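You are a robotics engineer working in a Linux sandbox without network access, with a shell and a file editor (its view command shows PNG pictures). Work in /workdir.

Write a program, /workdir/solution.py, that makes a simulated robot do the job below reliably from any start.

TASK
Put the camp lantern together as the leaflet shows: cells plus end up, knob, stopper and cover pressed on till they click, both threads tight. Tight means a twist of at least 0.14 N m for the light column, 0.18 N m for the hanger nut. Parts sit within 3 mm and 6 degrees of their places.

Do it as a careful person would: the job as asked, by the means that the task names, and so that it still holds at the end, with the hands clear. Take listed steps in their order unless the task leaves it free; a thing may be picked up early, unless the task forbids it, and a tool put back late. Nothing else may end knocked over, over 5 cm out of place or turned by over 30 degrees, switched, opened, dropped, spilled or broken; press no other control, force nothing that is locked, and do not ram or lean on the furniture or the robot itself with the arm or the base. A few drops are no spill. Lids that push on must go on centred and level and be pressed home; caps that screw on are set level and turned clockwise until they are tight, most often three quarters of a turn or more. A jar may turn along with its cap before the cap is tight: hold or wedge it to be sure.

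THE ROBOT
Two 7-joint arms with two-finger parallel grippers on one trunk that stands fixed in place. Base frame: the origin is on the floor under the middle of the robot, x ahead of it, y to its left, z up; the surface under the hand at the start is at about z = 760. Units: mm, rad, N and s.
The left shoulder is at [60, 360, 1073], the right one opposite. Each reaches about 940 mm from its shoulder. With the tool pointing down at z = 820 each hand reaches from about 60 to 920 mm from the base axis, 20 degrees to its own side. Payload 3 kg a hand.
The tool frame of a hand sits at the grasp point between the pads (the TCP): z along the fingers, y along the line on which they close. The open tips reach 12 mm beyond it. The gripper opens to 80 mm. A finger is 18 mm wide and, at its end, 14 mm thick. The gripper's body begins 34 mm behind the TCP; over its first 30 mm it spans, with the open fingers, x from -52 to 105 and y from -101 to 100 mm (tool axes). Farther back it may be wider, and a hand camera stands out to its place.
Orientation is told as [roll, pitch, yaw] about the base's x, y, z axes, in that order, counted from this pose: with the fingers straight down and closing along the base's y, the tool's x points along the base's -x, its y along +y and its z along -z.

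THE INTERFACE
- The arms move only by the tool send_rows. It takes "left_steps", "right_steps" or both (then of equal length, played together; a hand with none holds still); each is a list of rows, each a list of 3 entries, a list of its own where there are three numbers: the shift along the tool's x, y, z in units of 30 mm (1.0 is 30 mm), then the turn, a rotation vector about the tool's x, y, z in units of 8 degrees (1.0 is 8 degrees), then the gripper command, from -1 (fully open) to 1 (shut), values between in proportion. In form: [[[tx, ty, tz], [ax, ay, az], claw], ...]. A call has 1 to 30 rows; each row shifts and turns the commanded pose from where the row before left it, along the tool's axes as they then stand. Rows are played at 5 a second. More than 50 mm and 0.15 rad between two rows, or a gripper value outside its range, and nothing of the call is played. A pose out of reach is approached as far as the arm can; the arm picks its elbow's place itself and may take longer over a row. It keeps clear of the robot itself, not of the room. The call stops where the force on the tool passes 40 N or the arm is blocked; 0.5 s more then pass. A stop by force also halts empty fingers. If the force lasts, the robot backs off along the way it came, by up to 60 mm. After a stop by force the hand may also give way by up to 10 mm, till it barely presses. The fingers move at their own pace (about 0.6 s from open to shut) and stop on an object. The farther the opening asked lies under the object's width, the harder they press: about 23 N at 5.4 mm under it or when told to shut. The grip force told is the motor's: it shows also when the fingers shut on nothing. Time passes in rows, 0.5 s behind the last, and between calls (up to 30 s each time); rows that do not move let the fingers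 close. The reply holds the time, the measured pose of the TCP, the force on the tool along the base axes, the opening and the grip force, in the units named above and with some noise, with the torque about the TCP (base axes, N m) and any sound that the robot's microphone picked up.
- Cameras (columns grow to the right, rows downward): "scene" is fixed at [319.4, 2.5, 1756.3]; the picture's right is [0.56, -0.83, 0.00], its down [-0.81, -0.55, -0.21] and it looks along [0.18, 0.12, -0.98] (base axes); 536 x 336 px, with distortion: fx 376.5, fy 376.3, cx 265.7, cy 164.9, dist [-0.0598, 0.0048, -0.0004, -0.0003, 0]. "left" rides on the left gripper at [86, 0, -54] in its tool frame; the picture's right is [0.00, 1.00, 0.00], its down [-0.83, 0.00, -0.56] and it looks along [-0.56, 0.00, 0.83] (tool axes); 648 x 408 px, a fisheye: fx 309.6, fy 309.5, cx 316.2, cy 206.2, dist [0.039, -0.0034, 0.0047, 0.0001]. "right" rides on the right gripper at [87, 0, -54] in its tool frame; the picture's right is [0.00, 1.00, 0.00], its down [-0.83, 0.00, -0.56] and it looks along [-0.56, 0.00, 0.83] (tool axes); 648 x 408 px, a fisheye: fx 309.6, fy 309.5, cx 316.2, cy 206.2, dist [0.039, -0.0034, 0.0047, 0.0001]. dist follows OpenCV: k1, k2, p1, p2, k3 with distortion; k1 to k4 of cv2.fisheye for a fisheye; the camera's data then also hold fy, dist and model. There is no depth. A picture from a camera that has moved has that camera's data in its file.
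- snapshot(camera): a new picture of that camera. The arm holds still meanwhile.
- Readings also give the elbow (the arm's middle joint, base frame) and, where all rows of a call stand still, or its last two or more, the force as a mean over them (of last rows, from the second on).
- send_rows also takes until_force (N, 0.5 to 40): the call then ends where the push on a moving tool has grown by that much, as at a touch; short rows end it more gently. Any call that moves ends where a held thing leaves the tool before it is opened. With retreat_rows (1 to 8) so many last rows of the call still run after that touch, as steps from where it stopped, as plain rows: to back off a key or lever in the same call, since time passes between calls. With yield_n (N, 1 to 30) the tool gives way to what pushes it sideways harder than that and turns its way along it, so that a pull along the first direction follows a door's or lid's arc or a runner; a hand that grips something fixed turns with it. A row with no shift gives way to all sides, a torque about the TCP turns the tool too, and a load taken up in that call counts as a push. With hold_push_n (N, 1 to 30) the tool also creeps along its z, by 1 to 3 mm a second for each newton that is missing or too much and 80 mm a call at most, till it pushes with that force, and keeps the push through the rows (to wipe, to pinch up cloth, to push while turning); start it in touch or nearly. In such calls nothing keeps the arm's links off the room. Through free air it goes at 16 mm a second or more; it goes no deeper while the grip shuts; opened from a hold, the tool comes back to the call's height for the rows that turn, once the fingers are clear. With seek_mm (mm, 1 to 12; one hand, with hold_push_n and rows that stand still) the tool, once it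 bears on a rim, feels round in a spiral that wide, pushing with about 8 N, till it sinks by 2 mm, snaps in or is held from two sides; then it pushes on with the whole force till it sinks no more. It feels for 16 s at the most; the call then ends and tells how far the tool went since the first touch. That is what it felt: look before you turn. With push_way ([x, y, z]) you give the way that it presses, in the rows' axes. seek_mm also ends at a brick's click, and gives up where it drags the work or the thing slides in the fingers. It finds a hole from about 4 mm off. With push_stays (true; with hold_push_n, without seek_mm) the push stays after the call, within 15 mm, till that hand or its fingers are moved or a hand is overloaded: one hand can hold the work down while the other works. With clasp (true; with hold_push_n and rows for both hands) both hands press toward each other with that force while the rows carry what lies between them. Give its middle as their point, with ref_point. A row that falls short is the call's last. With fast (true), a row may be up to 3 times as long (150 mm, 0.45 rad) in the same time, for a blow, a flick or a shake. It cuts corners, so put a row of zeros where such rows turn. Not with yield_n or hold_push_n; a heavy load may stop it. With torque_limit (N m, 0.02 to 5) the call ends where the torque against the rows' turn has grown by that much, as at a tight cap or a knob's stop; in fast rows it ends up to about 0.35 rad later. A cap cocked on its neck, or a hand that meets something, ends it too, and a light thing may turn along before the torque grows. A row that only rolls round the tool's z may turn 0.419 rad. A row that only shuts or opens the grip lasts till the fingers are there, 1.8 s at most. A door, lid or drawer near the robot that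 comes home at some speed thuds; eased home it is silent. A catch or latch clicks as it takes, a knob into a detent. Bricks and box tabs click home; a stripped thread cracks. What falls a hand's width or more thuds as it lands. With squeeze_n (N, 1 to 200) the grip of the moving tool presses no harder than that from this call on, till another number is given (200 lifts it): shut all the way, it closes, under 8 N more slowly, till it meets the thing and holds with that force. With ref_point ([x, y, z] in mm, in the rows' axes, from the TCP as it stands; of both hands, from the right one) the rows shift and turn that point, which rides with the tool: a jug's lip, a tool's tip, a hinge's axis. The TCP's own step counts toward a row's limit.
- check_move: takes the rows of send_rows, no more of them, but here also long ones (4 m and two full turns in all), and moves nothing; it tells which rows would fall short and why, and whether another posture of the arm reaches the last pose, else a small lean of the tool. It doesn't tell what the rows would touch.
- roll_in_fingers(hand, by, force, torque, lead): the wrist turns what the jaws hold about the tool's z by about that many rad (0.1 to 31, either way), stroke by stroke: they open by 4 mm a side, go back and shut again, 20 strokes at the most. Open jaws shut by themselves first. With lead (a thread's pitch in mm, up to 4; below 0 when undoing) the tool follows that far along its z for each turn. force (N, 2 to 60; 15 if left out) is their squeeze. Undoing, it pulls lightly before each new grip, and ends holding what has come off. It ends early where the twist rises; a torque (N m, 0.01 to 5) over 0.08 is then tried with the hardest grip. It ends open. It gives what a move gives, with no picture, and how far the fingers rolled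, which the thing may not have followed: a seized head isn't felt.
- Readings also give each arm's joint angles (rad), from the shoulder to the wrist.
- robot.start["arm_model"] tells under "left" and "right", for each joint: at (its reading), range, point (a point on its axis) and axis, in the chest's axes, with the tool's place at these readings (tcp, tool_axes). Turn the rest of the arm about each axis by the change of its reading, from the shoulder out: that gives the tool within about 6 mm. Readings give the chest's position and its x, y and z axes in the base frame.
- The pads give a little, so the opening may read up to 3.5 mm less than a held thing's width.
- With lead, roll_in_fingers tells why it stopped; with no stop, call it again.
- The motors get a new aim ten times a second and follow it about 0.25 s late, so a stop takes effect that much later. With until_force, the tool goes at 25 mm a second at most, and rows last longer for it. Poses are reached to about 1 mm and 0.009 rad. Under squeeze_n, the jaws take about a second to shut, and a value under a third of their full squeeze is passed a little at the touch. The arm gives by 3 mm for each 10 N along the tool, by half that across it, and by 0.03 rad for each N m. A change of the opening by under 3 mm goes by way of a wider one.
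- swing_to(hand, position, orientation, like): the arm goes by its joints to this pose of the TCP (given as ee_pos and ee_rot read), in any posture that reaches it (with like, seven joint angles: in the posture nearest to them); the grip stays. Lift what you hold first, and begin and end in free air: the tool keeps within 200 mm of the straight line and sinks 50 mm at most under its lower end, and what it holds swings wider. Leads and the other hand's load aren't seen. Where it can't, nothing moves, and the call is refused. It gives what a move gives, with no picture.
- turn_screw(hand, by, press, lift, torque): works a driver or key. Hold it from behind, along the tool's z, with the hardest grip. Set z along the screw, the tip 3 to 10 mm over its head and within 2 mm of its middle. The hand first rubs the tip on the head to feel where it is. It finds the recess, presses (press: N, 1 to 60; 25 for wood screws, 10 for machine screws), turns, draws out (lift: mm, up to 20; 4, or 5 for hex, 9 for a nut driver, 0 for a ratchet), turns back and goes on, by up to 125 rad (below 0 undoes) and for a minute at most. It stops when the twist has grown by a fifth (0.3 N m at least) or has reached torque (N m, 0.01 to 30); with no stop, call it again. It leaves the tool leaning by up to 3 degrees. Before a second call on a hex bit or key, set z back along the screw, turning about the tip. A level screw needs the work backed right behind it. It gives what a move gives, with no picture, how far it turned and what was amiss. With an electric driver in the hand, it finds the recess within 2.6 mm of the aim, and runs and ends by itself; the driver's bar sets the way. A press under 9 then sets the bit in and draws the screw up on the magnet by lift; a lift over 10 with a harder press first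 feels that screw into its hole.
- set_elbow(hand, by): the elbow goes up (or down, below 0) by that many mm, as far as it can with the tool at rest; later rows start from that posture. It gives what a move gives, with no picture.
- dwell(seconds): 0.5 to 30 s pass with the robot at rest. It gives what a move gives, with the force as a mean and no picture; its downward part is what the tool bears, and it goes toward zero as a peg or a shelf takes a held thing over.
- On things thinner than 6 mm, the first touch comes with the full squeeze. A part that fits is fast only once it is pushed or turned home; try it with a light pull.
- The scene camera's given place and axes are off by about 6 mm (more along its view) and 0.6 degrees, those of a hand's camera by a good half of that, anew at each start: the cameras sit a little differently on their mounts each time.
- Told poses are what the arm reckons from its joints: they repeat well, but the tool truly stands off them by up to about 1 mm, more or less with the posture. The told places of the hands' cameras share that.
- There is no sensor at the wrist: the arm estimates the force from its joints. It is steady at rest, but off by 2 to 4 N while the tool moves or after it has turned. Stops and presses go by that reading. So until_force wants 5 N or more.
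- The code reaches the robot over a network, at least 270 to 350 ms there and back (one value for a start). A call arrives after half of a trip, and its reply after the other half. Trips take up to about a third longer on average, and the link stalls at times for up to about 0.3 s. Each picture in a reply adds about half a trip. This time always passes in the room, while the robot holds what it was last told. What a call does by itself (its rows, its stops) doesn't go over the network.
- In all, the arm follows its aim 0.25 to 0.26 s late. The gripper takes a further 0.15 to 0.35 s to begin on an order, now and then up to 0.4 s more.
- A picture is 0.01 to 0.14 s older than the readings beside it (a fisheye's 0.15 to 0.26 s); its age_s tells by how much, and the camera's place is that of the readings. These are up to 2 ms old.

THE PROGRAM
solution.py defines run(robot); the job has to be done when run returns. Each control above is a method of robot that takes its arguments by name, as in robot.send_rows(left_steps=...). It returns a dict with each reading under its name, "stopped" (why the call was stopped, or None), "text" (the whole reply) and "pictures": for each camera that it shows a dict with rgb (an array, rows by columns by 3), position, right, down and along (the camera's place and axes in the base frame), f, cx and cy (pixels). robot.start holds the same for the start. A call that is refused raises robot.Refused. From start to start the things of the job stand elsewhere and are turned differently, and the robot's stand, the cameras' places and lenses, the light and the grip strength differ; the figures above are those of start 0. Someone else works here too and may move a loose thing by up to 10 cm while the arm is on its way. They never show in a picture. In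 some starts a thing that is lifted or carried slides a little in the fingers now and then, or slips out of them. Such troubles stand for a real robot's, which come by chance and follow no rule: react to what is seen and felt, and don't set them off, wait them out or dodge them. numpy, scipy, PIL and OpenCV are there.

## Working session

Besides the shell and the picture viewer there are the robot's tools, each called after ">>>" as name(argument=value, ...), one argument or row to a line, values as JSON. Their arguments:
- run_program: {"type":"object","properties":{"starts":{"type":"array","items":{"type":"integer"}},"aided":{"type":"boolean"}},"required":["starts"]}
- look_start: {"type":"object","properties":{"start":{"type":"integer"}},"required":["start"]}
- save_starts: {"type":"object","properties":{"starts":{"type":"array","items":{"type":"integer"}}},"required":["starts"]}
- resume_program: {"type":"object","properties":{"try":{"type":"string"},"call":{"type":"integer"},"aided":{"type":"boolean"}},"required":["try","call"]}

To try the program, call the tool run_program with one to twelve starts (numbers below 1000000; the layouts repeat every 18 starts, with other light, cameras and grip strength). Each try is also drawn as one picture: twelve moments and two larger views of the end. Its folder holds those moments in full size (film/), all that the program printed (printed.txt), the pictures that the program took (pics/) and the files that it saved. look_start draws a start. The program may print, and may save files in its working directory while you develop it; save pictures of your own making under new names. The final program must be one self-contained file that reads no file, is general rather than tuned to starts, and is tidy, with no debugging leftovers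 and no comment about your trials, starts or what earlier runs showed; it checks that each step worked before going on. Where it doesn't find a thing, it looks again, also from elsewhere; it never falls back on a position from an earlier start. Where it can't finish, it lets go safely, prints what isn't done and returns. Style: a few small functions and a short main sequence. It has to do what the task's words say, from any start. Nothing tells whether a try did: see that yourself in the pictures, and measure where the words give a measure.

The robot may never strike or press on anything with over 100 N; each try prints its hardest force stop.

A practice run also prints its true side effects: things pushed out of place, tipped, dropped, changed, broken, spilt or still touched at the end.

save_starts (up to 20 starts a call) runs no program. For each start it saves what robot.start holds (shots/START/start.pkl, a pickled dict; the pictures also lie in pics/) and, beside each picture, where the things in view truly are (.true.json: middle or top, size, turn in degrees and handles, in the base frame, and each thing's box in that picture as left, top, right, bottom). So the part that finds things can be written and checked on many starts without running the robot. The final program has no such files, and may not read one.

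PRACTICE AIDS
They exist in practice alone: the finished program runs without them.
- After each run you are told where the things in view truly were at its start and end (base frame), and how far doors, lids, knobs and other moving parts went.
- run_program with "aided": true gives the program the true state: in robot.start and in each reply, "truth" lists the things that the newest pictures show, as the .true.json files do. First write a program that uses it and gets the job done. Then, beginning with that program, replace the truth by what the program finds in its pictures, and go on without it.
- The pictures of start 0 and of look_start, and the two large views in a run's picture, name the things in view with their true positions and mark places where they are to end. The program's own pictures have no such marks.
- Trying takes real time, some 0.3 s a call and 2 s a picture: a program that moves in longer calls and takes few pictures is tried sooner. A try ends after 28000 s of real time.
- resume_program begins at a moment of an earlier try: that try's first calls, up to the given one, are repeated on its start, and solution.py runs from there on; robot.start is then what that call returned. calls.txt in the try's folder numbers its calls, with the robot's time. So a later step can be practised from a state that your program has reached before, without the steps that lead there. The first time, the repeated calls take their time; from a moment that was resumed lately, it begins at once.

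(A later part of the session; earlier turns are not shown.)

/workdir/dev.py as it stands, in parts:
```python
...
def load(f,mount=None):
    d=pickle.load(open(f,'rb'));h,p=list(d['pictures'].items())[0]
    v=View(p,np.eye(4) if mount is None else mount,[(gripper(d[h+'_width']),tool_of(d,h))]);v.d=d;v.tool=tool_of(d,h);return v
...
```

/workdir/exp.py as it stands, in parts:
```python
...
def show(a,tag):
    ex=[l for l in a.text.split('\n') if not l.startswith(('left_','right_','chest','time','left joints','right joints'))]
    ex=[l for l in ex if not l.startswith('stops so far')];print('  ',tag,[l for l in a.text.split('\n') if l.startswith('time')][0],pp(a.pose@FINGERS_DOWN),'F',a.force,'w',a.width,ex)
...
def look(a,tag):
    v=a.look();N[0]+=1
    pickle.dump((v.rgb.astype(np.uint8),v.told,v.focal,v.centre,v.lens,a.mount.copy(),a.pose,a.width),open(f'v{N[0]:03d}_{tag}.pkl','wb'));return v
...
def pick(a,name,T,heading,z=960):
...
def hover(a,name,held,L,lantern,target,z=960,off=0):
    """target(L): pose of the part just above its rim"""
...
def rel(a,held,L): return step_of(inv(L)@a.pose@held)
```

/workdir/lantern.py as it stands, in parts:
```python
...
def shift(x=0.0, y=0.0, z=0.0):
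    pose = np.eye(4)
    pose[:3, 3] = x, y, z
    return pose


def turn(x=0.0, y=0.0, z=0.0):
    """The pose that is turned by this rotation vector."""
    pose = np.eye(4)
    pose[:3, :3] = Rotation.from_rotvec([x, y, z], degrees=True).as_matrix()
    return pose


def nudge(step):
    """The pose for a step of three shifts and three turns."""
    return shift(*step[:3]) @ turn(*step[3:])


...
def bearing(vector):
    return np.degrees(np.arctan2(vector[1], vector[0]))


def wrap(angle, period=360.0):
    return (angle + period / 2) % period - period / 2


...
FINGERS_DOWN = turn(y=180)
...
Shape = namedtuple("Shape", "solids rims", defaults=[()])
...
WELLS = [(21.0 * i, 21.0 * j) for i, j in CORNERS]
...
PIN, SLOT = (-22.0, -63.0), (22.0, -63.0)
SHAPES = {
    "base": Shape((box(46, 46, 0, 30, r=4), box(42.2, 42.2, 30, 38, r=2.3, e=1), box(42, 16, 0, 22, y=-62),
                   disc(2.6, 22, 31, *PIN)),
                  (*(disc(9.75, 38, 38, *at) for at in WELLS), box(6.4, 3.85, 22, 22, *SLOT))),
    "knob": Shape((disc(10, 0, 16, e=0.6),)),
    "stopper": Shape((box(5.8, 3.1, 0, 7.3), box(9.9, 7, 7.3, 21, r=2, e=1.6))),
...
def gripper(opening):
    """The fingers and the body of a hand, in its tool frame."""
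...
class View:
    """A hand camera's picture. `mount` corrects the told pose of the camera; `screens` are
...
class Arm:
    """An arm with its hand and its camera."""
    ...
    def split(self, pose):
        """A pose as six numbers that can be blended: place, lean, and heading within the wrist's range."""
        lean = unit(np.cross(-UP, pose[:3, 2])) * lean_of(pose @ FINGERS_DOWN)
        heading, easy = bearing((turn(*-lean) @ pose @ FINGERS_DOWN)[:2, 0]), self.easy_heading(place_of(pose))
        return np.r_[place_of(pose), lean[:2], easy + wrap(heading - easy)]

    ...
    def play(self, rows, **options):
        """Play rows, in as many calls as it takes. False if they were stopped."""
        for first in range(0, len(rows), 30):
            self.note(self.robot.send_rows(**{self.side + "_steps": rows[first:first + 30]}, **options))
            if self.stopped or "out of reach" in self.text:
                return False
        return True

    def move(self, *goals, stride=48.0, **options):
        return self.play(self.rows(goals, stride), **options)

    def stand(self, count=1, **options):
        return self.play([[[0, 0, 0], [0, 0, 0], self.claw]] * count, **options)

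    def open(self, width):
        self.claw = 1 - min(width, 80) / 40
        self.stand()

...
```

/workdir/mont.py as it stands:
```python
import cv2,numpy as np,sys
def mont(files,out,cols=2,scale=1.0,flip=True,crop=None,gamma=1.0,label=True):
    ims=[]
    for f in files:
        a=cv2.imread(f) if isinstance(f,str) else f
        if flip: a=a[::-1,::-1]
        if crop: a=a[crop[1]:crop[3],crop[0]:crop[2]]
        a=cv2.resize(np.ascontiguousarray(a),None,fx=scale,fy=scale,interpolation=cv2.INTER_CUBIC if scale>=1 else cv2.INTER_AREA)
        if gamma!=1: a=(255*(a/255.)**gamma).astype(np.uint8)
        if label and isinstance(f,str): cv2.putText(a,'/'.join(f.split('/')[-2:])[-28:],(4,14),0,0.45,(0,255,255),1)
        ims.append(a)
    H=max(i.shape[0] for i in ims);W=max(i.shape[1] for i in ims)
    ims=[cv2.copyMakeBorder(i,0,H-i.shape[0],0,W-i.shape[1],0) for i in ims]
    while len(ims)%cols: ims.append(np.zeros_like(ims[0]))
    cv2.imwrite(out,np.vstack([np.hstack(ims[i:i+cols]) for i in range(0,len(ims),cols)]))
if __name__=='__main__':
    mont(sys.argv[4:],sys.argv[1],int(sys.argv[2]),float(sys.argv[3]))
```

```bash
cd /workdir && cat runs/010_start1/printed.txt | cut -c1-330
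```

```text
dict_keys(['base', 'cell', 'globe', 'rod', 'roof', 'knob', 'stopper', 'cover', 'column', 'nut'])
   cal time: 5.2 [657.9  42.5 899. ] yaw 28.6 lean 0.4 F [-0.2  1.   0.3] w 80.1 []
   cal time: 8.7 [690.3  40.8 901.3] yaw -36.9 lean 19.7 F [0.1 0.3 2.1] w 80.1 []
   cal time: 12.2 [683.   80.5 897.2] yaw -101.5 lean 5.2 F [ 0.6 -1.1  2.4] w 80.1 []
   cal time: 15.7 [669.3  50.6 901.1] yaw -171.7 lean 15.2 F [ 1.7 -0.3  1.7] w 80.1 []
mount left [ 1.88 -1.18 -0.36  0.07  0.09 -0.06] [677.5  51.4 766.2] yaw 117.7 lean 0.2 0.811436535538573
base [677.6  51.5 766.2] yaw 117.7 lean 0.0
knob at [ 538.7 -202.3  765.6] yaw -105.0 lean 1.7 0.8280144944190979
   at grip time: 26.3 [ 539.3 -201.9  780.1] yaw -59.7 lean 0.3 F [-0.1  0.6  0.7] w 33.9 []
   shut time: 27.7 [ 539.2 -201.7  779.8] yaw -59.7 lean 0.3 F [-0.9  1.1  0.7] w 19.2 []
   hover time: 33.5 [745.2  60.6 827.9] yaw 27.3 lean 1.6 F [-0.5  1.7 -1. ] w 19.2 []
held [ 0.05  0.04  0.55 -0.02 -0.11 -0.  ] 0.5619653713974085 33
lantern [677.   51.3 766.2] yaw 117.7 lean 0.0 [ 0.11  0.65 -0.05 -0.02  0.03  0.02] 0.7914833204467085 395
   near time: 35.2 [742.2  61.1 813.8] yaw 27.7 lean 2.3 F [-0.2  0.3 -0.2] w 19.2 []
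     off [-1.09 -0.27  1.8   0.13  0.37  0.03]
     off [ 0.63 -0.16  1.7  -0.19 -0.03  0.11]
     off [-0.05  0.76  2.   -0.23 -0.15 -0.  ]
   push6 time: 39.5 [744.1  61.8 801.5] yaw 27.8 lean 1.7 F [1.9 2.3 2.3] w 19.2 ['heard: snap']
      rel [ -21.78  -64.18   20.5    -0.22   -0.39 -135.2 ]
   push12 time: 40.5 [743.9  61.7 801.6] yaw 27.8 lean 1.8 F [-0.5  2.5  7. ] w 19.2 ['heard: pop']
      rel [ -21.77  -63.94   20.6    -0.19   -0.32 -135.2 ]
   push25 time: 41.5 [744.1  61.7 801.5] yaw 27.8 lean 1.8 F [-0.5  2.2  8. ] w 19.2 []
      rel [ -21.87  -64.12   20.5    -0.19   -0.32 -135.2 ]
   hold25 time: 44.3 [744.5  61.5 801.2] yaw 27.9 lean 1.4 F [-6.1  4.8 25.2] w 19.2 []
      rel [ -22.13  -64.5    20.2     0.06   -1.06 -135.09]
   relax time: 45.7 [744.3  61.5 801.4] yaw 27.9 lean 1.3 F [-2.4  0.3 15.7] w 19.2 []
   open time: 48.0 [743.8  61.3 802. ] yaw 27.9 lean 1.3 F [-0.4 -0.2  1.7] w 26.9 []
stopper at [458.2 -37.8 766.7] yaw 62.4 lean 0.8 0.8538187077072891
   at grip time: 57.9 [457.7 -38.  787.8] yaw -27.3 lean 0.2 F [-1.  -0.2  0.2] w 33.9 []
   shut time: 59.3 [457.9 -37.7 787.9] yaw -27.3 lean 0.2 F [0.  0.5 0.4] w 19.2 []
   hover time: 64.2 [723.4  99.  823.8] yaw 27.9 lean 0.6 F [ 0.   0.4 -1.5] w 19.2 []
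held [-0.5   0.04 -0.24 -0.01 -1.88 -0.  ] 0.5307569901148478 42
lantern [677.7  50.3 766.8] yaw 118.2 lean 0.1 [-1.18 -0.19  0.61 -0.05  0.03  0.52] 0.6770765445426763 386
   near time: 66.7 [721.8  99.6 813.9] yaw 28.3 lean 2.8 F [-0.2  0.1 -1.3] w 19.2 []
     off [ 0.52  0.33  4.03  0.18  0.12 -0.24]
     off [-0.56 -0.22  1.53  0.18  0.12  0.22]
     off [ 0.07 -0.87  1.63 -0.22 -0.17 -0.03]
   push6 time: 71.7 [722.7  99.9 802.5] yaw 28.6 lean 2.3 F [0.2 0.8 0.8] w 19.2 ['heard: snap', "stopped in row 6 (left hand): the force on the tool changed by as much as was asked; the commanded pose now lies on the row's line, as far along as the tool got"]
      rel [ 22.48 -63.78  14.64  -0.33  -0.17   0.03]
   push12 time: 72.9 [722.7  99.9 802.5] yaw 28.6 lean 2.2 F [0.3 1.9 5.3] w 19.2 []
      rel [ 22.46 -63.82  14.64  -0.45  -0.11   0.03]
   push25 time: 74.1 [722.7  99.9 802.5] yaw 28.5 lean 2.3 F [-5.   2.8 11.7] w 19.2 []
      rel [ 22.44 -63.78  14.64  -0.33  -0.05  -0.08]
   hold25 time: 76.9 [723.   99.7 802.4] yaw 28.5 lean 2.1 F [-9.4  5.4 25.5] w 19.2 []
      rel [ 22.14 -64.01  14.54  -0.51  -0.11  -0.08]
   relax time: 78.4 [723.2  99.6 802.5] yaw 28.5 lean 2.1 F [-5.1  3.7 15.4] w 19.2 []
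   open time: 80.6 [723.2  99.6 802.5] yaw 28.5 lean 2.3 F [ 0.3  0.1 -0.2] w 27.3 []
```

```bash
cd /workdir && tail -34 runs/010_start1/calls.txt | tr '\n' ';'; ls runs/010_start1; cat >> dev.py <<'E'
def loadv(f):
    rgb,told,focal,centre,lens,mount,pose,width=pickle.load(open(f,'rb'))[:8]
    v=View.__new__(View);v.rgb=rgb.astype(np.float32);v.told=told;v.focal=focal;v.centre=centre;v.lens=lens;v.mount=mount;v.screens=[(gripper(width),pose)];v.tool=pose;return v
def bgr(v): return np.ascontiguousarray(v.rgb.astype(np.uint8)[...,::-1])
E
python - <<'E'
from dev import *
import glob
fs=sorted(glob.glob('runs/010_start1/v*.pkl'));print(fs)
mont([bgr(loadv(f)) for f in fs if any(k in f for k in('H','in.','after'))],'v/a.png',3,1.0,gamma=.8)
E
```

```text
21 33.9 s snapshot;22 35.2 s send_rows;23 36.2 s send_rows;24 37.2 s send_rows;25 39.5 s send_rows;26 40.5 s send_rows;27 41.5 s send_rows;28 44.3 s send_rows;29 44.6 s snapshot;30 45.7 s send_rows;31 48.0 s send_rows;32 49.8 s send_rows;33 50.1 s snapshot;34 53.5 s send_rows;35 53.8 s snapshot;36 55.6 s send_rows;37 55.9 s snapshot;38 57.9 s send_rows;39 59.3 s send_rows;40 60.7 s send_rows;41 64.2 s send_rows;42 64.5 s snapshot;43 66.7 s send_rows;44 68.4 s send_rows;45 69.4 s send_rows;46 71.7 s send_rows;47 72.9 s send_rows;48 74.1 s send_rows;49 76.9 s send_rows;50 77.2 s snapshot;51 78.4 s send_rows;52 80.6 s send_rows;53 82.4 s send_rows;54 82.7 s snapshot;calls.txt
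film
film.png
pics
printed.txt
solution.py
v001_cal.pkl
v002_cal.pkl
v003_cal.pkl
v004_cal.pkl
v005_base.pkl
v006_knob1.pkl
v007_knob2.pkl
v008_knobH.pkl
v009_knobin.pkl
v010_knobafter.pkl
v011_stopper1.pkl
v012_stopper2.pkl
v013_stopperH.pkl
v014_stopperin.pkl
v015_stopperafter.pkl
['runs/010_start1/v001_cal.pkl', 'runs/010_start1/v002_cal.pkl', 'runs/010_start1/v003_cal.pkl', 'runs/010_start1/v004_cal.pkl', 'runs/010_start1/v005_base.pkl', 'runs/010_start1/v006_knob1.pkl', 'runs/010_start1/v007_knob2.pkl', 'runs/010_start1/v008_knobH.pkl', 'runs/010_start1/v009_knobin.pkl', 'runs/010_start1/v010_knobafter.pkl', 'runs/010_start1/v011_stopper1.pkl', 'runs/010_start1/v012_stopper2.pkl', 'runs/010_start1/v013_stopperH.pkl', 'runs/010_start1/v014_stopperin.pkl', 'runs/010_start1/v015_stopperafter.pkl']
```

View /workdir/v/a.png

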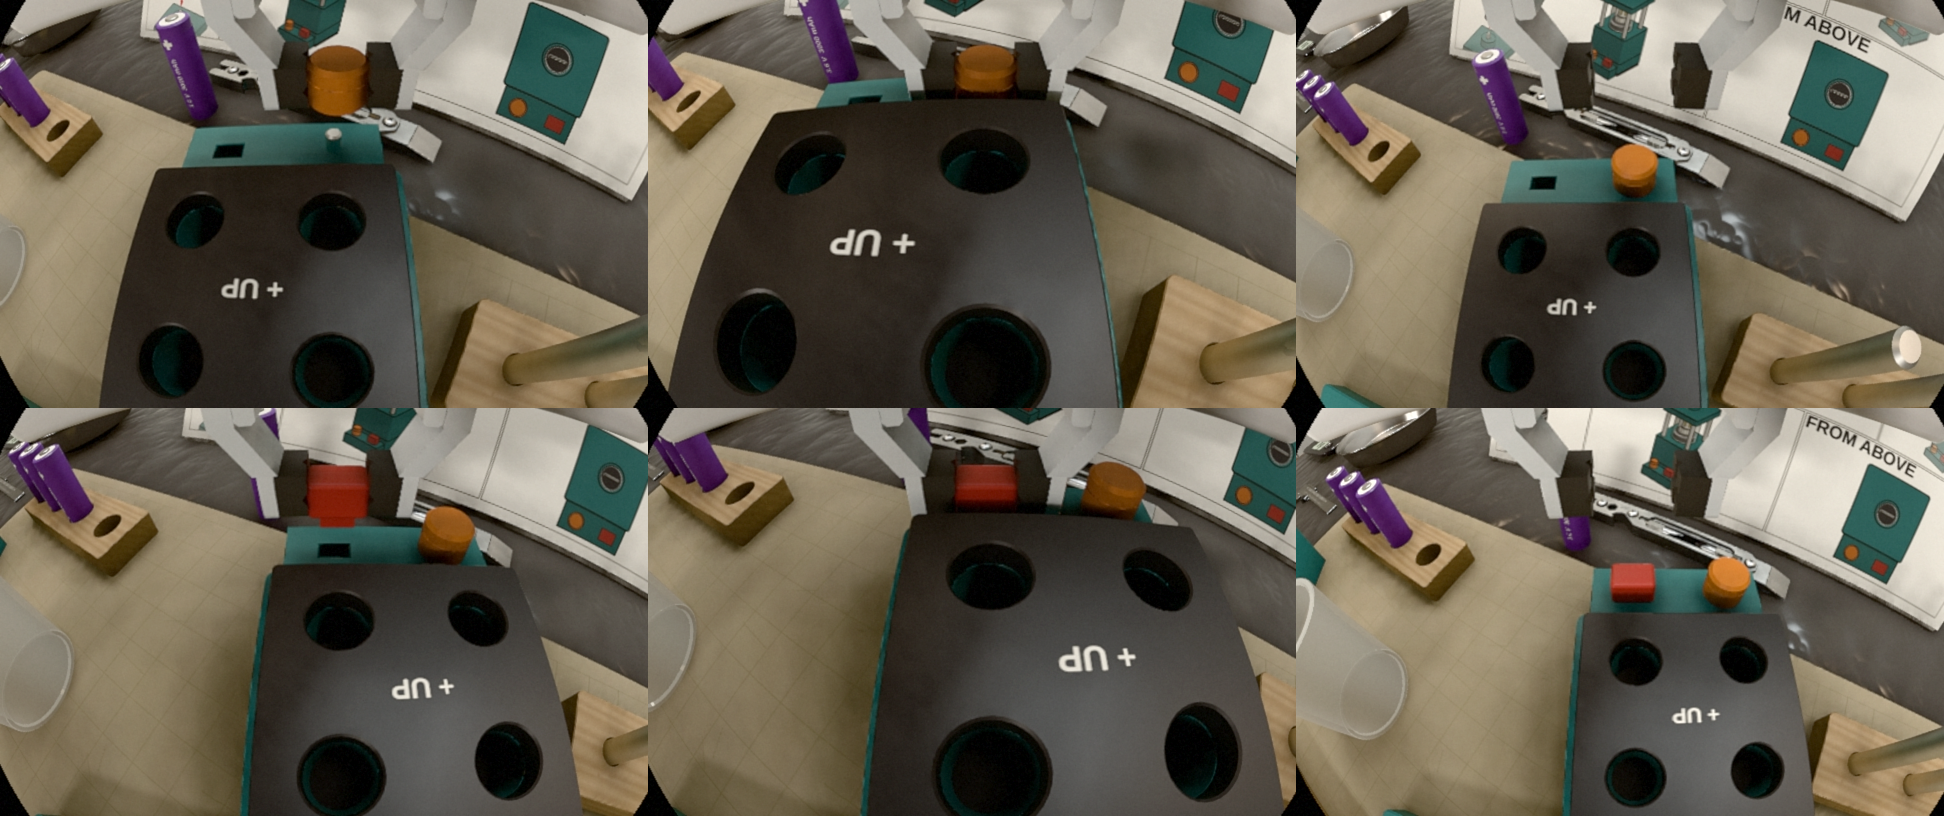

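```bash
cd /workdir && cat > solution.py <<'E'
import sys; sys.path.insert(0,'/workdir')
from exp import *
def tr(robot,cam,names):
    print('      ',[(t['name'],t['centre'],t['tilt'],t['foot_top_z']) for t in robot.snapshot(camera=cam)['truth'] if any(n in t['name'] for n in names)])
def run(robot):
    a=Arm(robot,'left');a.mount[:]=nudge([1.88,-1.18,-0.36,0.07,0.09,-0.06]);a.claw=1-27/40
    for name,p in (('knob',(743.8,61.3,803.)),('stopper',(723.2,99.6,803))):
        G=shift(*p)@turn(z=28)@FINGERS_DOWN
        a.move(shift(z=40)@G);a.move(G,stride=8);show(a,name);a.claw=1;a.stand();show(a,'shut')
        for k in range(4):
            a.move(shift(z=2.5)@a.pose,stride=1);a.stand(3);show(a,'pull');print([l for l in a.text.split('\n') if 'left_mean' in l]);tr(robot,'left',('base',name))
        look(a,name+'pulled')
        for k in range(8):
            a.move(shift(z=-2)@a.pose,stride=1);show(a,'down')
        a.move(shift(z=4)@a.pose,stride=1);show(a,'relax')
        a.open(27);show(a,'open');a.move(shift(z=40)@a.pose);tr(robot,'left',('base',name))
E
```

```text
(no output)
```

>>> resume_program(
  try="010_start1",
  call=53,
  aided=true,
)

```text
start 1: the program ran to its end; ended at 152 s after 56 calls; force stops 0; side effects: none; picture: runs/011_start1/film.png
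truly, at the start (base frame, mm): lantern base middle [691.0, 59.0, 785.0], turned 117.0 degrees; purple cell middle [692.0, 347.0, 799.0], turned -90.0 degrees; purple cell middle [692.0, 309.0, 799.0], turned -90.0 degrees; purple cell middle [692.0, 271.0, 799.0], turned -90.0 degrees; purple cell middle [760.0, 161.0, 793.0], turned -78.0 degrees; frosted globe middle [603.0, 209.0, 803.0], turned -120.0 degrees; guard rod middle [692.0, -33.0, 808.0], turned -90.0 degrees; guard rod middle [692.0, -71.0, 808.0], turned -90.0 degrees; guard rod middle [692.0, -109.0, 808.0], turned -90.0 degrees; guard rod middle [692.0, -147.0, 808.0], turned -90.0 degrees; lantern roof middle [543.0, 89.0, 778.0], turned -69.0 degrees; dimmer knob middle [538.0, -201.0, 774.0], turned -105.0 degrees; port stopper middle [458.0, -37.0, 776.0], turned 62.0 degrees; battery cover middle [578.0, 377.0, 802.0], turned 42.0 degrees; light column middle [405.0, 119.0, 807.0], turned 42.0 degrees; hanger nut middle [452.0, 65.0, 783.0], turned 12.0 degrees
truly, at the end (base frame, mm): lantern base middle [692.0, 58.0, 785.0], turned 117.0 degrees; purple cell middle [692.0, 347.0, 799.0], turned -90.0 degrees; purple cell middle [692.0, 309.0, 799.0], turned -90.0 degrees; purple cell middle [692.0, 271.0, 799.0], turned -90.0 degrees; purple cell middle [760.0, 161.0, 793.0], turned -78.0 degrees; frosted globe middle [603.0, 209.0, 803.0], turned -120.0 degrees; guard rod middle [692.0, -33.0, 808.0], turned -90.0 degrees; guard rod middle [692.0, -71.0, 808.0], turned -90.0 degrees; guard rod middle [692.0, -109.0, 808.0], turned -90.0 degrees; guard rod middle [692.0, -147.0, 808.0], turned -90.0 degrees; lantern roof middle [543.0, 89.0, 778.0], turned -69.0 degrees; dimmer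 knob middle [743.0, 60.0, 796.0], turned -16.0 degrees; port stopper middle [723.0, 99.0, 792.0], turned 118.0 degrees; battery cover middle [578.0, 377.0, 802.0], turned 42.0 degrees; light column middle [405.0, 119.0, 807.0], turned 42.0 degrees; hanger nut middle [452.0, 65.0, 783.0], turned 12.0 degrees
elax time: 113.5 [744.2  60.  801.4] yaw 28.1 lean 0.2 F [-0.3  0.7  4. ] w 19.2 []
   open time: 115.3 [744.   60.  801.4] yaw 28.1 lean 0.2 F [ 0.9  1.1 -0.6] w 26.9 []
       [('lantern base', [692.0, 58.0, 785.0], 0, [766.0, 804.0]), ('dimmer knob', [743.0, 60.0, 796.0], 0, [788.0, 804.0])]
   stopper time: 120.2 [724.   99.4 802.8] yaw 27.6 lean 0.1 F [ 0.1 -0.5  0.6] w 26.9 []
   shut time: 121.6 [724.   99.3 803. ] yaw 27.5 lean 0.4 F [-0.3 -1.2  0.4] w 19.2 []
   pull time: 124.4 [723.9  99.4 805.1] yaw 27.6 lean 0.4 F [ 0.2 -0.2  0. ] w 19.2 []
['left_mean force: [0.28, -0.31, -0.08]']
       [('lantern base', [691.0, 58.0, 785.0], 0, [766.0, 804.0]), ('port stopper', [723.0, 99.0, 794.0], 0, [783.0, 804.0])]
   pull time: 127.7 [724.1  99.4 807. ] yaw 27.6 lean 0.4 F [ 0.2 -0.1 -0.4] w 19.2 []
['left_mean force: [0.21, 0.05, -0.18]']
       [('lantern base', [691.0, 58.0, 785.0], 0, [766.0, 804.0]), ('port stopper', [723.0, 99.0, 796.0], 0, [785.0, 806.0])]
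   pull time: 131.0 [723.9  99.5 809.9] yaw 27.6 lean 0.4 F [ 0.6  1.1 -0.8] w 19.2 []
['left_mean force: [0.65, 1.16, -0.78]']
       [('lantern base', [691.0, 58.0, 785.0], 0, [766.0, 804.0]), ('port stopper', [723.0, 99.0, 799.0], 0, [788.0, 809.0])]
   pull time: 134.2 [724.1  99.2 812. ] yaw 27.6 lean 0.4 F [ 0.8  0.4 -0.8] w 19.2 []
['left_mean force: [0.64, 0.42, -0.94]']
       [('lantern base', [691.0, 58.0, 785.0], 0, [766.0, 804.0]), ('port stopper', [723.0, 99.0, 801.0], 0, [790.0, 811.0])]
   down time: 136.6 [724.   99.2 810.5] yaw 27.6 lean 0.4 F [ 0.4  0.4 -0.6] w 19.2 []
   down time: 138.0 [724.1  99.1 808. ] yaw 27.6 lean 0.4 F [-0.4 -0.6 -1.1] w 19.2 []
   down time: 139.4 [724.1  99.3 806.2] yaw 27.6 lean 0.4 F [-0.8  0.5 -0.9] w 19.2 []
   down time: 140.8 [724.3  99.1 804.2] yaw 27.6 lean 0.4 F [-0.9  0.5 -0.8] w 19.2 []
   down time: 142.2 [724.2  99.3 803.2] yaw 27.5 lean 0.4 F [-1.5  0.3  1.7] w 19.2 ['heard: snap']
   down time: 143.6 [724.2  99.3 803.2] yaw 27.5 lean 0.4 F [-2.6  0.6  5.2] w 19.2 []
   down time: 145.0 [724.2  99.3 803.2] yaw 27.5 lean 0.4 F [-4.1  1.3  8.8] w 19.2 []
   down time: 146.4 [724.3  99.2 803.2] yaw 27.5 lean 0.4 F [-5.7  2.  12.2] w 19.2 []
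   relax time: 148.2 [724.4  99.2 803.2] yaw 27.5 lean 0.4 F [-2.8  1.1  6.8] w 19.2 []
   open time: 150.1 [724.4  99.2 803.1] yaw 27.5 lean 0.4 F [ 0.8  0.1 -1.2] w 27.3 []
       [('lantern base', [692.0, 58.0, 785.0], 0, [766.0, 804.0]), ('port stopper', [723.0, 99.0, 792.0], 0, [781.0, 802.0])]
```

```bash
cd /workdir && cat runs/011*/printed.txt | cut -c1-230
```

```text
   knob time: 85.4 [744.3  59.9 802.6] yaw 28.1 lean 0.3 F [0.4 0.4 0.5] w 27.3 []
   shut time: 86.8 [744.2  59.9 802.6] yaw 28.1 lean 0.3 F [0.6 1.2 0.3] w 19.2 []
   pull time: 89.7 [744.1  60.1 804.9] yaw 28.1 lean 0.3 F [0.7 1.2 0.3] w 19.2 []
['left_mean force: [0.63, 1.01, 0.23]']
       [('lantern base', [691.0, 58.0, 785.0], 0, [766.0, 804.0]), ('dimmer knob', [743.0, 60.0, 799.0], 0, [791.0, 807.0])]
   pull time: 93.0 [744.2  60.  807.3] yaw 28.1 lean 0.3 F [ 0.4  0.4 -0.6] w 19.2 []
['left_mean force: [0.41, 0.6, -0.66]']
       [('lantern base', [691.0, 58.0, 785.0], 0, [766.0, 804.0]), ('dimmer knob', [743.0, 60.0, 802.0], 0, [794.0, 810.0])]
   pull time: 96.2 [744.4  60.1 809.8] yaw 28.1 lean 0.3 F [0.1 0.  0. ] w 19.2 []
['left_mean force: [0.33, 0.27, -0.03]']
       [('lantern base', [691.0, 58.0, 785.0], 0, [766.0, 804.0]), ('dimmer knob', [743.0, 60.0, 804.0], 0, [796.0, 812.0])]
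   pull time: 99.5 [744.3  60.2 812.1] yaw 28.1 lean 0.3 F [-0.2  0.4 -1.1] w 19.2 []
['left_mean force: [-0.24, 0.39, -1.21]']
       [('lantern base', [691.0, 58.0, 785.0], 0, [766.0, 804.0]), ('dimmer knob', [743.0, 60.0, 807.0], 0, [799.0, 815.0])]
   down time: 101.9 [744.4  60.  810. ] yaw 28.1 lean 0.3 F [0. 1. 0.] w 19.2 []
   down time: 103.3 [744.4  60.  807.8] yaw 28.1 lean 0.3 F [ 0.5 -0.3 -0.8] w 19.2 []
   down time: 104.7 [744.1  60.1 805.7] yaw 28.1 lean 0.3 F [-0.5 -0.7 -0.6] w 19.2 []
   down time: 106.1 [744.1  60.1 803.3] yaw 28.1 lean 0.3 F [ 0.   0.5 -0.3] w 19.2 []
   down time: 107.5 [744.4  60.  802.4] yaw 28.1 lean 0.3 F [0.8 0.3 1.6] w 19.2 []
   down time: 108.9 [744.1  60.  801.4] yaw 28.1 lean 0.2 F [-0.1  0.9  4.1] w 19.2 []
   down time: 110.3 [744.2  60.  801.4] yaw 28.1 lean 0.2 F [-1.8  1.6  7.3] w 19.2 []
   down time: 111.7 [744.2  60.  801.3] yaw 28.1 lean 0.2 F [-3.7  2.4 10.8] w 19.2 []
   relax time: 113.5 [744.2  60.  801.4] yaw 28.1 lean 0.2 F [-0.3  0.7  4. ] w 19.2 []
   open time: 115.3 [744.   60.  801.4] yaw 28.1 lean 0.2 F [ 0.9  1.1 -0.6] w 26.9 []
       [('lantern base', [692.0, 58.0, 785.0], 0, [766.0, 804.0]), ('dimmer knob', [743.0, 60.0, 796.0], 0, [788.0, 804.0])]
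   stopper time: 120.2 [724.   99.4 802.8] yaw 27.6 lean 0.1 F [ 0.1 -0.5  0.6] w 26.9 []
   shut time: 121.6 [724.   99.3 803. ] yaw 27.5 lean 0.4 F [-0.3 -1.2  0.4] w 19.2 []
   pull time: 124.4 [723.9  99.4 805.1] yaw 27.6 lean 0.4 F [ 0.2 -0.2  0. ] w 19.2 []
['left_mean force: [0.28, -0.31, -0.08]']
       [('lantern base', [691.0, 58.0, 785.0], 0, [766.0, 804.0]), ('port stopper', [723.0, 99.0, 794.0], 0, [783.0, 804.0])]
   pull time: 127.7 [724.1  99.4 807. ] yaw 27.6 lean 0.4 F [ 0.2 -0.1 -0.4] w 19.2 []
['left_mean force: [0.21, 0.05, -0.18]']
       [('lantern base', [691.0, 58.0, 785.0], 0, [766.0, 804.0]), ('port stopper', [723.0, 99.0, 796.0], 0, [785.0, 806.0])]
   pull time: 131.0 [723.9  99.5 809.9] yaw 27.6 lean 0.4 F [ 0.6  1.1 -0.8] w 19.2 []
['left_mean force: [0.65, 1.16, -0.78]']
       [('lantern base', [691.0, 58.0, 785.0], 0, [766.0, 804.0]), ('port stopper', [723.0, 99.0, 799.0], 0, [788.0, 809.0])]
   pull time: 134.2 [724.1  99.2 812. ] yaw 27.6 lean 0.4 F [ 0.8  0.4 -0.8] w 19.2 []
['left_mean force: [0.64, 0.42, -0.94]']
       [('lantern base', [691.0, 58.0, 785.0], 0, [766.0, 804.0]), ('port stopper', [723.0, 99.0, 801.0], 0, [790.0, 811.0])]
   down time: 136.6 [724.   99.2 810.5] yaw 27.6 lean 0.4 F [ 0.4  0.4 -0.6] w 19.2 []
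   down time: 138.0 [724.1  99.1 808. ] yaw 27.6 lean 0.4 F [-0.4 -0.6 -1.1] w 19.2 []
   down time: 139.4 [724.1  99.3 806.2] yaw 27.6 lean 0.4 F [-0.8  0.5 -0.9] w 19.2 []
   down time: 140.8 [724.3  99.1 804.2] yaw 27.6 lean 0.4 F [-0.9  0.5 -0.8] w 19.2 []
   down time: 142.2 [724.2  99.3 803.2] yaw 27.5 lean 0.4 F [-1.5  0.3  1.7] w 19.2 ['heard: snap']
   down time: 143.6 [724.2  99.3 803.2] yaw 27.5 lean 0.4 F [-2.6  0.6  5.2] w 19.2 []
   down time: 145.0 [724.2  99.3 803.2] yaw 27.5 lean 0.4 F [-4.1  1.3  8.8] w 19.2 []
   down time: 146.4 [724.3  99.2 803.2] yaw 27.5 lean 0.4 F [-5.7  2.  12.2] w 19.2 []
   relax time: 148.2 [724.4  99.2 803.2] yaw 27.5 lean 0.4 F [-2.8  1.1  6.8] w 19.2 []
   open time: 150.1 [724.4  99.2 803.1] yaw 27.5 lean 0.4 F [ 0.8  0.1 -1.2] w 27.3 []
       [('lantern base', [692.0, 58.0, 785.0], 0, [766.0, 804.0]), ('port stopper', [723.0, 99.0, 792.0], 0, [781.0, 802.0])]
```

```bash
cd /workdir && cat >> exp.py <<'E'
_note=Arm.note
def note(self,reply):
    _note(self,reply)
    for l in reply['text'].split('\n'):
        if l.startswith('heard'): print('      ***',reply['time'],l,[k for k in reply if not k.startswith(('left','right','chest'))] if not hasattr(Arm,'said') else '');Arm.said=1
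Arm.note=note
def tr(robot,cam,names):
    print('      ',[(t['name'],t['centre'],t['yaw'],t['tilt'],t['foot_top_z']) for t in robot.snapshot(camera=cam)['truth'] if any(n in t['name'] for n in names)])
def dz(a,d,n=1,**k):
    r=a.play([[[0,0,d/30/n],[0,0,0],a.claw]]*n,**k);print('     dz',d,a.pose[:3,3],a.force,a.stopped or '');return r
E
cat > solution.py <<'E'
import sys; sys.path.insert(0,'/workdir')
from exp import *
def run(robot):
    a=Arm(robot,'left');a.mount[:]=nudge([1.88,-1.18,-0.36,0.07,0.09,-0.06]);a.claw=1-27/40
    for name,p in (('stopper',(723.6,99.6,805)),('knob',(743.8,60.3,805.))):
        G=shift(*p)@turn(z=28)@FINGERS_DOWN
        a.move(shift(z=40)@G);a.move(G,stride=8);show(a,name);a.claw=1;a.stand();show(a,'shut')
        for rep in range(2):
            for k in range(7): dz(a,-.7)
            tr(robot,'left',('base',name))
            dz(a,-8,4);dz(a,9,4)
            for k in range(6): dz(a,1)
            for k in range(4): dz(a,2.3,2)
            tr(robot,'left',('base',name))
            dz(a,-11,4)
        a.open(27);show(a,'open');a.move(shift(z=40)@a.pose);tr(robot,'left',('base',name))
E
```

```text
(no output)
```

>>> resume_program(
  try="010_start1",
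  call=53,
  aided=true,
)

```text
start 1: the program ran to its end; ended at 194 s after 100 calls; force stops 0; side effects: none; picture: runs/012_start1/film.png
truly, at the start (base frame, mm): lantern base middle [691.0, 59.0, 785.0], turned 117.0 degrees; purple cell middle [692.0, 347.0, 799.0], turned -90.0 degrees; purple cell middle [692.0, 309.0, 799.0], turned -90.0 degrees; purple cell middle [692.0, 271.0, 799.0], turned -90.0 degrees; purple cell middle [760.0, 161.0, 793.0], turned -78.0 degrees; frosted globe middle [603.0, 209.0, 803.0], turned -120.0 degrees; guard rod middle [692.0, -33.0, 808.0], turned -90.0 degrees; guard rod middle [692.0, -71.0, 808.0], turned -90.0 degrees; guard rod middle [692.0, -109.0, 808.0], turned -90.0 degrees; guard rod middle [692.0, -147.0, 808.0], turned -90.0 degrees; lantern roof middle [543.0, 89.0, 778.0], turned -69.0 degrees; dimmer knob middle [538.0, -201.0, 774.0], turned -105.0 degrees; port stopper middle [458.0, -37.0, 776.0], turned 62.0 degrees; battery cover middle [578.0, 377.0, 802.0], turned 42.0 degrees; light column middle [405.0, 119.0, 807.0], turned 42.0 degrees; hanger nut middle [452.0, 65.0, 783.0], turned 12.0 degrees
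truly, at the end (base frame, mm): lantern base middle [692.0, 57.0, 785.0], turned 118.0 degrees; purple cell middle [693.0, 346.0, 799.0], turned -90.0 degrees; purple cell middle [693.0, 308.0, 799.0], turned -90.0 degrees; purple cell middle [693.0, 270.0, 799.0], turned -90.0 degrees; purple cell middle [760.0, 161.0, 793.0], turned -78.0 degrees; frosted globe middle [603.0, 209.0, 803.0], turned -120.0 degrees; guard rod middle [692.0, -34.0, 808.0], turned -90.0 degrees; guard rod middle [692.0, -72.0, 808.0], turned -90.0 degrees; guard rod middle [692.0, -110.0, 808.0], turned -90.0 degrees; guard rod middle [692.0, -148.0, 808.0], turned -90.0 degrees; lantern roof middle [543.0, 89.0, 778.0], turned -69.0 degrees; dimmer knob middle [744.0, 59.0, 796.0], turned -13.0 degrees; port stopper middle [724.0, 98.0, 792.0], turned 118.0 degrees; battery cover middle [579.0, 377.0, 802.0], turned 42.0 degrees; light column middle [405.0, 119.0, 807.0], turned 42.0 degrees; hanger nut middle [452.0, 65.0, 783.0], turned 12.0 degrees
 -0.7 [743.9  59.1 808.1] [ 0.4  0.3 -0.2] 
     dz -0.7 [743.9  59.2 808.9] [ 0.5  0.6 -0.4] 
       [('lantern base', [692.0, 57.0, 785.0], 117.0, 0, [766.0, 804.0]), ('dimmer knob', [744.0, 59.0, 802.0], -14.0, 0, [794.0, 810.0])]
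     dz -8 [743.9  59.  817.6] [ 0.   0.9 -1. ] 
     dz 9 [743.9  59.3 808. ] [-0.2 -0.9 -1. ] 
     dz 1 [743.8  59.1 806.9] [-0.2 -0.4 -0.9] 
     dz 1 [743.6  59.1 805.9] [ 0.3  1.  -1. ] 
     dz 1 [743.9  59.1 805. ] [ 0.   0.4 -0.6] 
     dz 1 [743.7  59.2 804.2] [0.1 0.7 0.1] 
     dz 1 [743.8  59.1 803.9] [0.1 0.9 1.7] 
      *** 160.1 heard: snap 
     dz 1 [743.6  59.3 803. ] [-0.3  1.7  3.2] 
     dz 2.3 [743.6  59.3 803. ] [-1.6  1.8  5.8] 
     dz 2.3 [743.7  59.2 803. ] [-3.4  2.5  9.5] 
     dz 2.3 [743.7  59.2 803. ] [-5.5  3.5 13.4] 
     dz 2.3 [743.9  59.2 803. ] [-6.9  4.1 16.2] 
       [('lantern base', [692.0, 57.0, 785.0], 117.0, 0, [766.0, 804.0]), ('dimmer knob', [744.0, 59.0, 796.0], -14.0, 0, [788.0, 804.0])]
     dz -11 [743.1  59.2 803.3] [-0.4  0.1 -2.7] 
     dz -0.7 [744.2  59.2 804.4] [ 0.1 -0.3 -3.7] 
     dz -0.7 [743.4  58.4 805.4] [ 0.8 -0.5 -3.5] 
     dz -0.7 [743.4  58.5 805.3] [ 0.4 -0.6 -3.5] 
     dz -0.7 [743.8  58.6 806.7] [ 0.8 -0.2 -3.1] 
     dz -0.7 [744.   58.7 807.6] [ 0.2 -0.6 -2.2] 
     dz -0.7 [744.   58.7 807.6] [ 0.  -0.2 -2.3] 
     dz -0.7 [743.8  58.7 809.2] [ 0.2  0.  -2.6] 
       [('lantern base', [693.0, 57.0, 788.0], 118.0, 3, [766.0, 811.0]), ('dimmer knob', [744.0, 59.0, 802.0], -14.0, 3, [793.0, 811.0])]
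     dz -8 [744.4  58.7 816.7] [ 0.3  0.8 -3.8] 
     dz 9 [745.5  59.4 810.5] [3.4 2.1 2. ] 
     dz 1 [745.4  59.4 810.2] [3.6 2.  2.2] 
     dz 1 [744.7  59.  807.7] [3.2 1.  0.8] 
     dz 1 [744.8  58.9 806.3] [2.6 1.4 0.8] 
     dz 1 [744.8  58.9 805.9] [3.  1.4 0.7] 
     dz 1 [744.7  59.  804.5] [3.6 0.9 0.6] 
     dz 1 [744.8  59.1 803.6] [3.5 0.3 0.5] 
     dz 2.3 [744.8  59.2 803.2] [1.8 1.2 3.5] 
     dz 2.3 [744.8  59.1 803.1] [0.  2.4 7.1] 
     dz 2.3 [744.8  59.1 803.1] [-3.   3.6 12.6] 
     dz 2.3 [744.9  59.  803.1] [-5.2  4.5 16.2] 
       [('lantern base', [693.0, 56.0, 785.0], 118.0, 0, [766.0, 804.0]), ('dimmer knob', [745.0, 59.0, 796.0], -13.0, 0, [788.0, 804.0])]
     dz -11 [743.1  59.1 803.7] [ 0.5 -0.2 -2.5] 
   open time: 192.3 [744.   58.6 805.5] yaw 28.0 lean 0.3 F [-0.1 -0.1 -0.1] w 26.9 []
       [('lantern base', [692.0, 57.0, 785.0], 118.0, 0, [766.0, 804.0]), ('dimmer knob', [744.0, 59.0, 796.0], -13.0, 0, [788.0, 804.0])]
```

```bash
cd /workdir && cat runs/012*/printed.txt | cut -c1-200
```

```text
   stopper time: 85.4 [724.1  99.3 805.1] yaw 28.0 lean 0.1 F [0.3 0.5 0.4] w 27.3 []
   shut time: 86.8 [723.8  99.4 804.3] yaw 28.0 lean 0.1 F [0.2 2.1 0.3] w 18.9 []
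      *** 88.6 heard: pop ['stopped', 'text', 'time', 'heard', 'truth', 'pictures']
     dz -0.7 [724.   99.3 806.1] [-0.1  0.   0.2] 
     dz -0.7 [723.7  99.3 806.6] [0.  1.  0.9] 
     dz -0.7 [723.7  99.3 806.5] [-0.2  0.2 -0.3] 
     dz -0.7 [723.7  99.3 806.6] [ 0.  -0.1 -0.3] 
     dz -0.7 [723.8  99.5 807.8] [ 0.4  0.  -0.7] 
     dz -0.7 [723.5  99.4 808.7] [ 0.4  0.4 -0.1] 
     dz -0.7 [723.9  99.3 809.8] [ 0.3 -0.1 -0.6] 
       [('lantern base', [691.0, 58.0, 785.0], 118.0, 0, [766.0, 804.0]), ('port stopper', [723.0, 99.0, 797.0], 118.0, 0, [787.0, 808.0])]
     dz -8 [723.8  99.3 817.1] [ 0.   1.2 -1. ] 
     dz 9 [723.7  99.2 808.3] [-0.7 -0.1  0.5] 
     dz 1 [724.   99.3 807.5] [0.1 0.3 0.6] 
     dz 1 [723.8  99.2 806.4] [-0.3  0.2 -0.2] 
     dz 1 [723.8  99.  805.5] [0.  0.1 0.7] 
     dz 1 [723.9  99.  805.2] [0.3 0.  1.8] 
      *** 104.2 heard: snap 
     dz 1 [723.8  99.3 804.2] [-1.  0.  4.] 
     dz 1 [723.9  99.3 804.2] [-1.5  0.2  5.3] 
     dz 2.3 [723.9  99.3 804.2] [-2.9  0.9  8.6] 
     dz 2.3 [723.9  99.2 804.2] [-4.5  1.5 12. ] 
     dz 2.3 [724.   99.2 804.2] [-6.3  2.2 15.4] 
     dz 2.3 [724.1  99.1 804.2] [-8.3  2.8 18.9] 
       [('lantern base', [692.0, 58.0, 785.0], 117.0, 0, [766.0, 804.0]), ('port stopper', [723.0, 99.0, 792.0], 118.0, 0, [781.0, 802.0])]
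      *** 112.3 heard: pop 
     dz -11 [723.5 100.  805.4] [-0.5 -1.1  0.6] 
     dz -0.7 [723.7 100.1 805.6] [ 0.5 -1.   0.4] 
     dz -0.7 [723.9 100.1 806.3] [ 0.7 -0.5 -0.3] 
     dz -0.7 [723.9  99.8 807.4] [ 0.8  0.1 -0.4] 
     dz -0.7 [723.9  99.8 807.3] [ 0.7  0.1 -0.3] 
     dz -0.7 [723.8 100.  808.4] [ 1.   0.5 -0.4] 
     dz -0.7 [723.9  99.8 809.6] [ 1.2  0.4 -0.9] 
     dz -0.7 [723.9  99.8 809.4] [ 0.8  0.8 -0.9] 
       [('lantern base', [691.0, 58.0, 785.0], 118.0, 0, [766.0, 804.0]), ('port stopper', [723.0, 99.0, 797.0], 118.0, 0, [786.0, 807.0])]
     dz -8 [723.7  99.9 818.4] [-0.6 -0.1 -0.4] 
     dz 9 [723.9  99.7 809.2] [0.6 0.2 0.3] 
     dz 1 [724.1  99.6 808.3] [0.2 0.8 1. ] 
     dz 1 [723.9  99.6 807.2] [-0.3  0.9  1.2] 
     dz 1 [723.9  99.8 806.1] [0.1 0.4 0.9] 
     dz 1 [723.9  99.7 805.3] [-0.1  1.1  1. ] 
     dz 1 [724.   99.7 805.2] [-0.1  1.   2.1] 
      *** 129.0 heard: snap 
     dz 1 [723.8  99.7 804.4] [-1.2  1.5  3.1] 
     dz 2.3 [723.8  99.6 804.4] [-2.1  2.   6.1] 
     dz 2.3 [723.8  99.6 804.4] [-4.2  2.6  9.8] 
     dz 2.3 [723.9  99.6 804.4] [-6.9  3.6 15.6] 
     dz 2.3 [724.   99.5 804.4] [-8.3  4.4 18.7] 
       [('lantern base', [692.0, 58.0, 785.0], 118.0, 0, [766.0, 804.0]), ('port stopper', [723.0, 99.0, 792.0], 118.0, 0, [781.0, 802.0])]
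     dz -11 [724.   99.6 804.4] [-0.2  0.7 -2. ] 
   open time: 137.5 [724.1  99.5 805.7] yaw 28.0 lean 0.1 F [-0.2  0.  -0.7] w 26.9 []
       [('lantern base', [691.0, 58.0, 785.0], 118.0, 0, [766.0, 804.0]), ('port stopper', [723.0, 99.0, 792.0], 118.0, 0, [781.0, 802.0])]
   knob time: 142.0 [744.1  58.8 803.8] yaw 28.0 lean 0.2 F [-0.1 -0.6  0.2] w 26.9 []
   shut time: 143.4 [744.1  58.9 804. ] yaw 28.0 lean 0.6 F [0.9 0.2 0.3] w 19.2 []
     dz -0.7 [743.8  59.3 805.2] [ 0.5 -0.1  0.2] 
     dz -0.7 [743.8  59.2 805.1] [ 0.7 -0.3  0.1] 
     dz -0.7 [744.   58.9 806.2] [ 0.6 -0.4 -0.8] 
     dz -0.7 [744.   59.1 807.1] [ 0.8  0.2 -0.4] 
     dz -0.7 [744.   59.1 808.2] [ 0.2 -0.1  0.1] 
     dz -0.7 [743.9  59.1 808.1] [ 0.4  0.3 -0.2] 
     dz -0.7 [743.9  59.2 808.9] [ 0.5  0.6 -0.4] 
       [('lantern base', [692.0, 57.0, 785.0], 117.0, 0, [766.0, 804.0]), ('dimmer knob', [744.0, 59.0, 802.0], -14.0, 0, [794.0, 810.0])]
     dz -8 [743.9  59.  817.6] [ 0.   0.9 -1. ] 
     dz 9 [743.9  59.3 808. ] [-0.2 -0.9 -1. ] 
     dz 1 [743.8  59.1 806.9] [-0.2 -0.4 -0.9] 
     dz 1 [743.6  59.1 805.9] [ 0.3  1.  -1. ] 
     dz 1 [743.9  59.1 805. ] [ 0.   0.4 -0.6] 
     dz 1 [743.7  59.2 804.2] [0.1 0.7 0.1] 
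     dz 1 [743.8  59.1 803.9] [0.1 0.9 1.7] 
      *** 160.1 heard: snap 
     dz 1 [743.6  59.3 803. ] [-0.3  1.7  3.2] 
     dz 2.3 [743.6  59.3 803. ] [-1.6  1.8  5.8] 
     dz 2.3 [743.7  59.2 803. ] [-3.4  2.5  9.5] 
     dz 2.3 [743.7  59.2 803. ] [-5.5  3.5 13.4] 
     dz 2.3 [743.9  59.2 803. ] [-6.9  4.1 16.2] 
       [('lantern base', [692.0, 57.0, 785.0], 117.0, 0, [766.0, 804.0]), ('dimmer knob', [744.0, 59.0, 796.0], -14.0, 0, [788.0, 804.0])]
     dz -11 [743.1  59.2 803.3] [-0.4  0.1 -2.7] 
     dz -0.7 [744.2  59.2 804.4] [ 0.1 -0.3 -3.7] 
     dz -0.7 [743.4  58.4 805.4] [ 0.8 -0.5 -3.5] 
     dz -0.7 [743.4  58.5 805.3] [ 0.4 -0.6 -3.5] 
     dz -0.7 [743.8  58.6 806.7] [ 0.8 -0.2 -3.1] 
     dz -0.7 [744.   58.7 807.6] [ 0.2 -0.6 -2.2] 
     dz -0.7 [744.   58.7 807.6] [ 0.  -0.2 -2.3] 
     dz -0.7 [743.8  58.7 809.2] [ 0.2  0.  -2.6] 
       [('lantern base', [693.0, 57.0, 788.0], 118.0, 3, [766.0, 811.0]), ('dimmer knob', [744.0, 59.0, 802.0], -14.0, 3, [793.0, 811.0])]
     dz -8 [744.4  58.7 816.7] [ 0.3  0.8 -3.8] 
     dz 9 [745.5  59.4 810.5] [3.4 2.1 2. ] 
     dz 1 [745.4  59.4 810.2] [3.6 2.  2.2] 
     dz 1 [744.7  59.  807.7] [3.2 1.  0.8] 
     dz 1 [744.8  58.9 806.3] [2.6 1.4 0.8] 
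     dz 1 [744.8  58.9 805.9] [3.  1.4 0.7] 
     dz 1 [744.7  59.  804.5] [3.6 0.9 0.6] 
     dz 1 [744.8  59.1 803.6] [3.5 0.3 0.5] 
     dz 2.3 [744.8  59.2 803.2] [1.8 1.2 3.5] 
     dz 2.3 [744.8  59.1 803.1] [0.  2.4 7.1] 
     dz 2.3 [744.8  59.1 803.1] [-3.   3.6 12.6] 
     dz 2.3 [744.9  59.  803.1] [-5.2  4.5 16.2] 
       [('lantern base', [693.0, 56.0, 785.0], 118.0, 0, [766.0, 804.0]), ('dimmer knob', [745.0, 59.0, 796.0], -13.0, 0, [788.0, 804.0])]
     dz -11 [743.1  59.1 803.7] [ 0.5 -0.2 -2.5] 
   open time: 192.3 [744.   58.6 805.5] yaw 28.0 lean 0.3 F [-0.1 -0.1 -0.1] w 26.9 []
       [('lantern base', [692.0, 57.0, 785.0], 118.0, 0, [766.0, 804.0]), ('dimmer knob', [744.0, 59.0, 796.0], -13.0, 0, [788.0, 804.0])]
```

```bash
cd /workdir
cat >> exp.py <<'E'
def joined(*placed):
    S,Rm=[],[]
    for name,(x,y,z) in placed:
        mv=lambda s:s._replace(x=s.x+x,y=s.y+y,z0=s.z0+z,z1=s.z1+z)
        S+=map(mv,SHAPES[name].solids);Rm+=map(mv,SHAPES[name].rims)
    return Shape(tuple(S),tuple(Rm))
def spin_for(held,L,want,period=None):
    s=wrap(want-bearing((inv(held)@FINGERS_DOWN)[:2,0])-bearing(L[:2,0]))
    return s if period is None else round(s/period)*period
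def sink(a,held,L,depth,F=8,stride=5):
    a.move(shift(z=-depth)@a.pose,stride=stride,until_force=F);show(a,'sink');print('      rel',rel(a,held,L))
E
cat > solution.py <<'E'
import sys; sys.path.insert(0,'/workdir')
from exp import *
def run(robot):
    a=Arm(robot,'left');a.mount[:]=nudge([1.88,-1.18,-0.36,0.07,0.09,-0.06]);a.claw=-1
    L=shift(677.3,51,766.3)@turn(z=117.8);placed=[('base',(0,0,0)),('knob',(*PIN,22)),('stopper',(*SLOT,14.7))]
    for at,c in zip(WELLS,[(692,347,766),(692,309,766),(692,271,766),(760,161,760)]):
        held=pick(a,'cell',shift(*c),lambda T:-90)
        a.move(shift(z=30)@a.pose,stride=20)
        spin=spin_for(held,L,-62)
        held,L=hover(a,'cell',held,L,joined(*placed),lambda L:L@shift(*at,38)@turn(z=spin))
        sink(a,held,L,40);z=rel(a,held,L)[2]
        a.open(26);show(a,'open');a.move(shift(z=70)@a.pose,stride=25);look(a,'cellafter');placed.append(('cell',(*at,z)))
    tr(robot,'left',('base','cell'))
    held=pick(a,'cover',shift(578,377,766)@turn(z=42),lambda T:-48,z=990)
    spin=spin_for(held,L,-60,90)
    held,L=hover(a,'cover',held,L,joined(*placed),lambda L:L@shift(0,0,z+65)@turn(z=spin),z=990,off=70)
    a.move(L@shift(0,0,41)@turn(z=spin)@inv(held),stride=8,until_force=8);show(a,'above');print('      rel',rel(a,held,L));look(a,'coverabove')
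    sink(a,held,L,14,8,3)
    for k in range(4): dz(a,2.5,2);print('      rel',rel(a,held,L))
    look(a,'coverin');dz(a,-7,2);a.open(60);show(a,'open');a.move(shift(z=70)@a.pose,stride=25);look(a,'coverafter')
    tr(robot,'left',('base','cell','cover'))
    a.move(shift(z=10)@a.pose)
E
```

```text
(no output)
```

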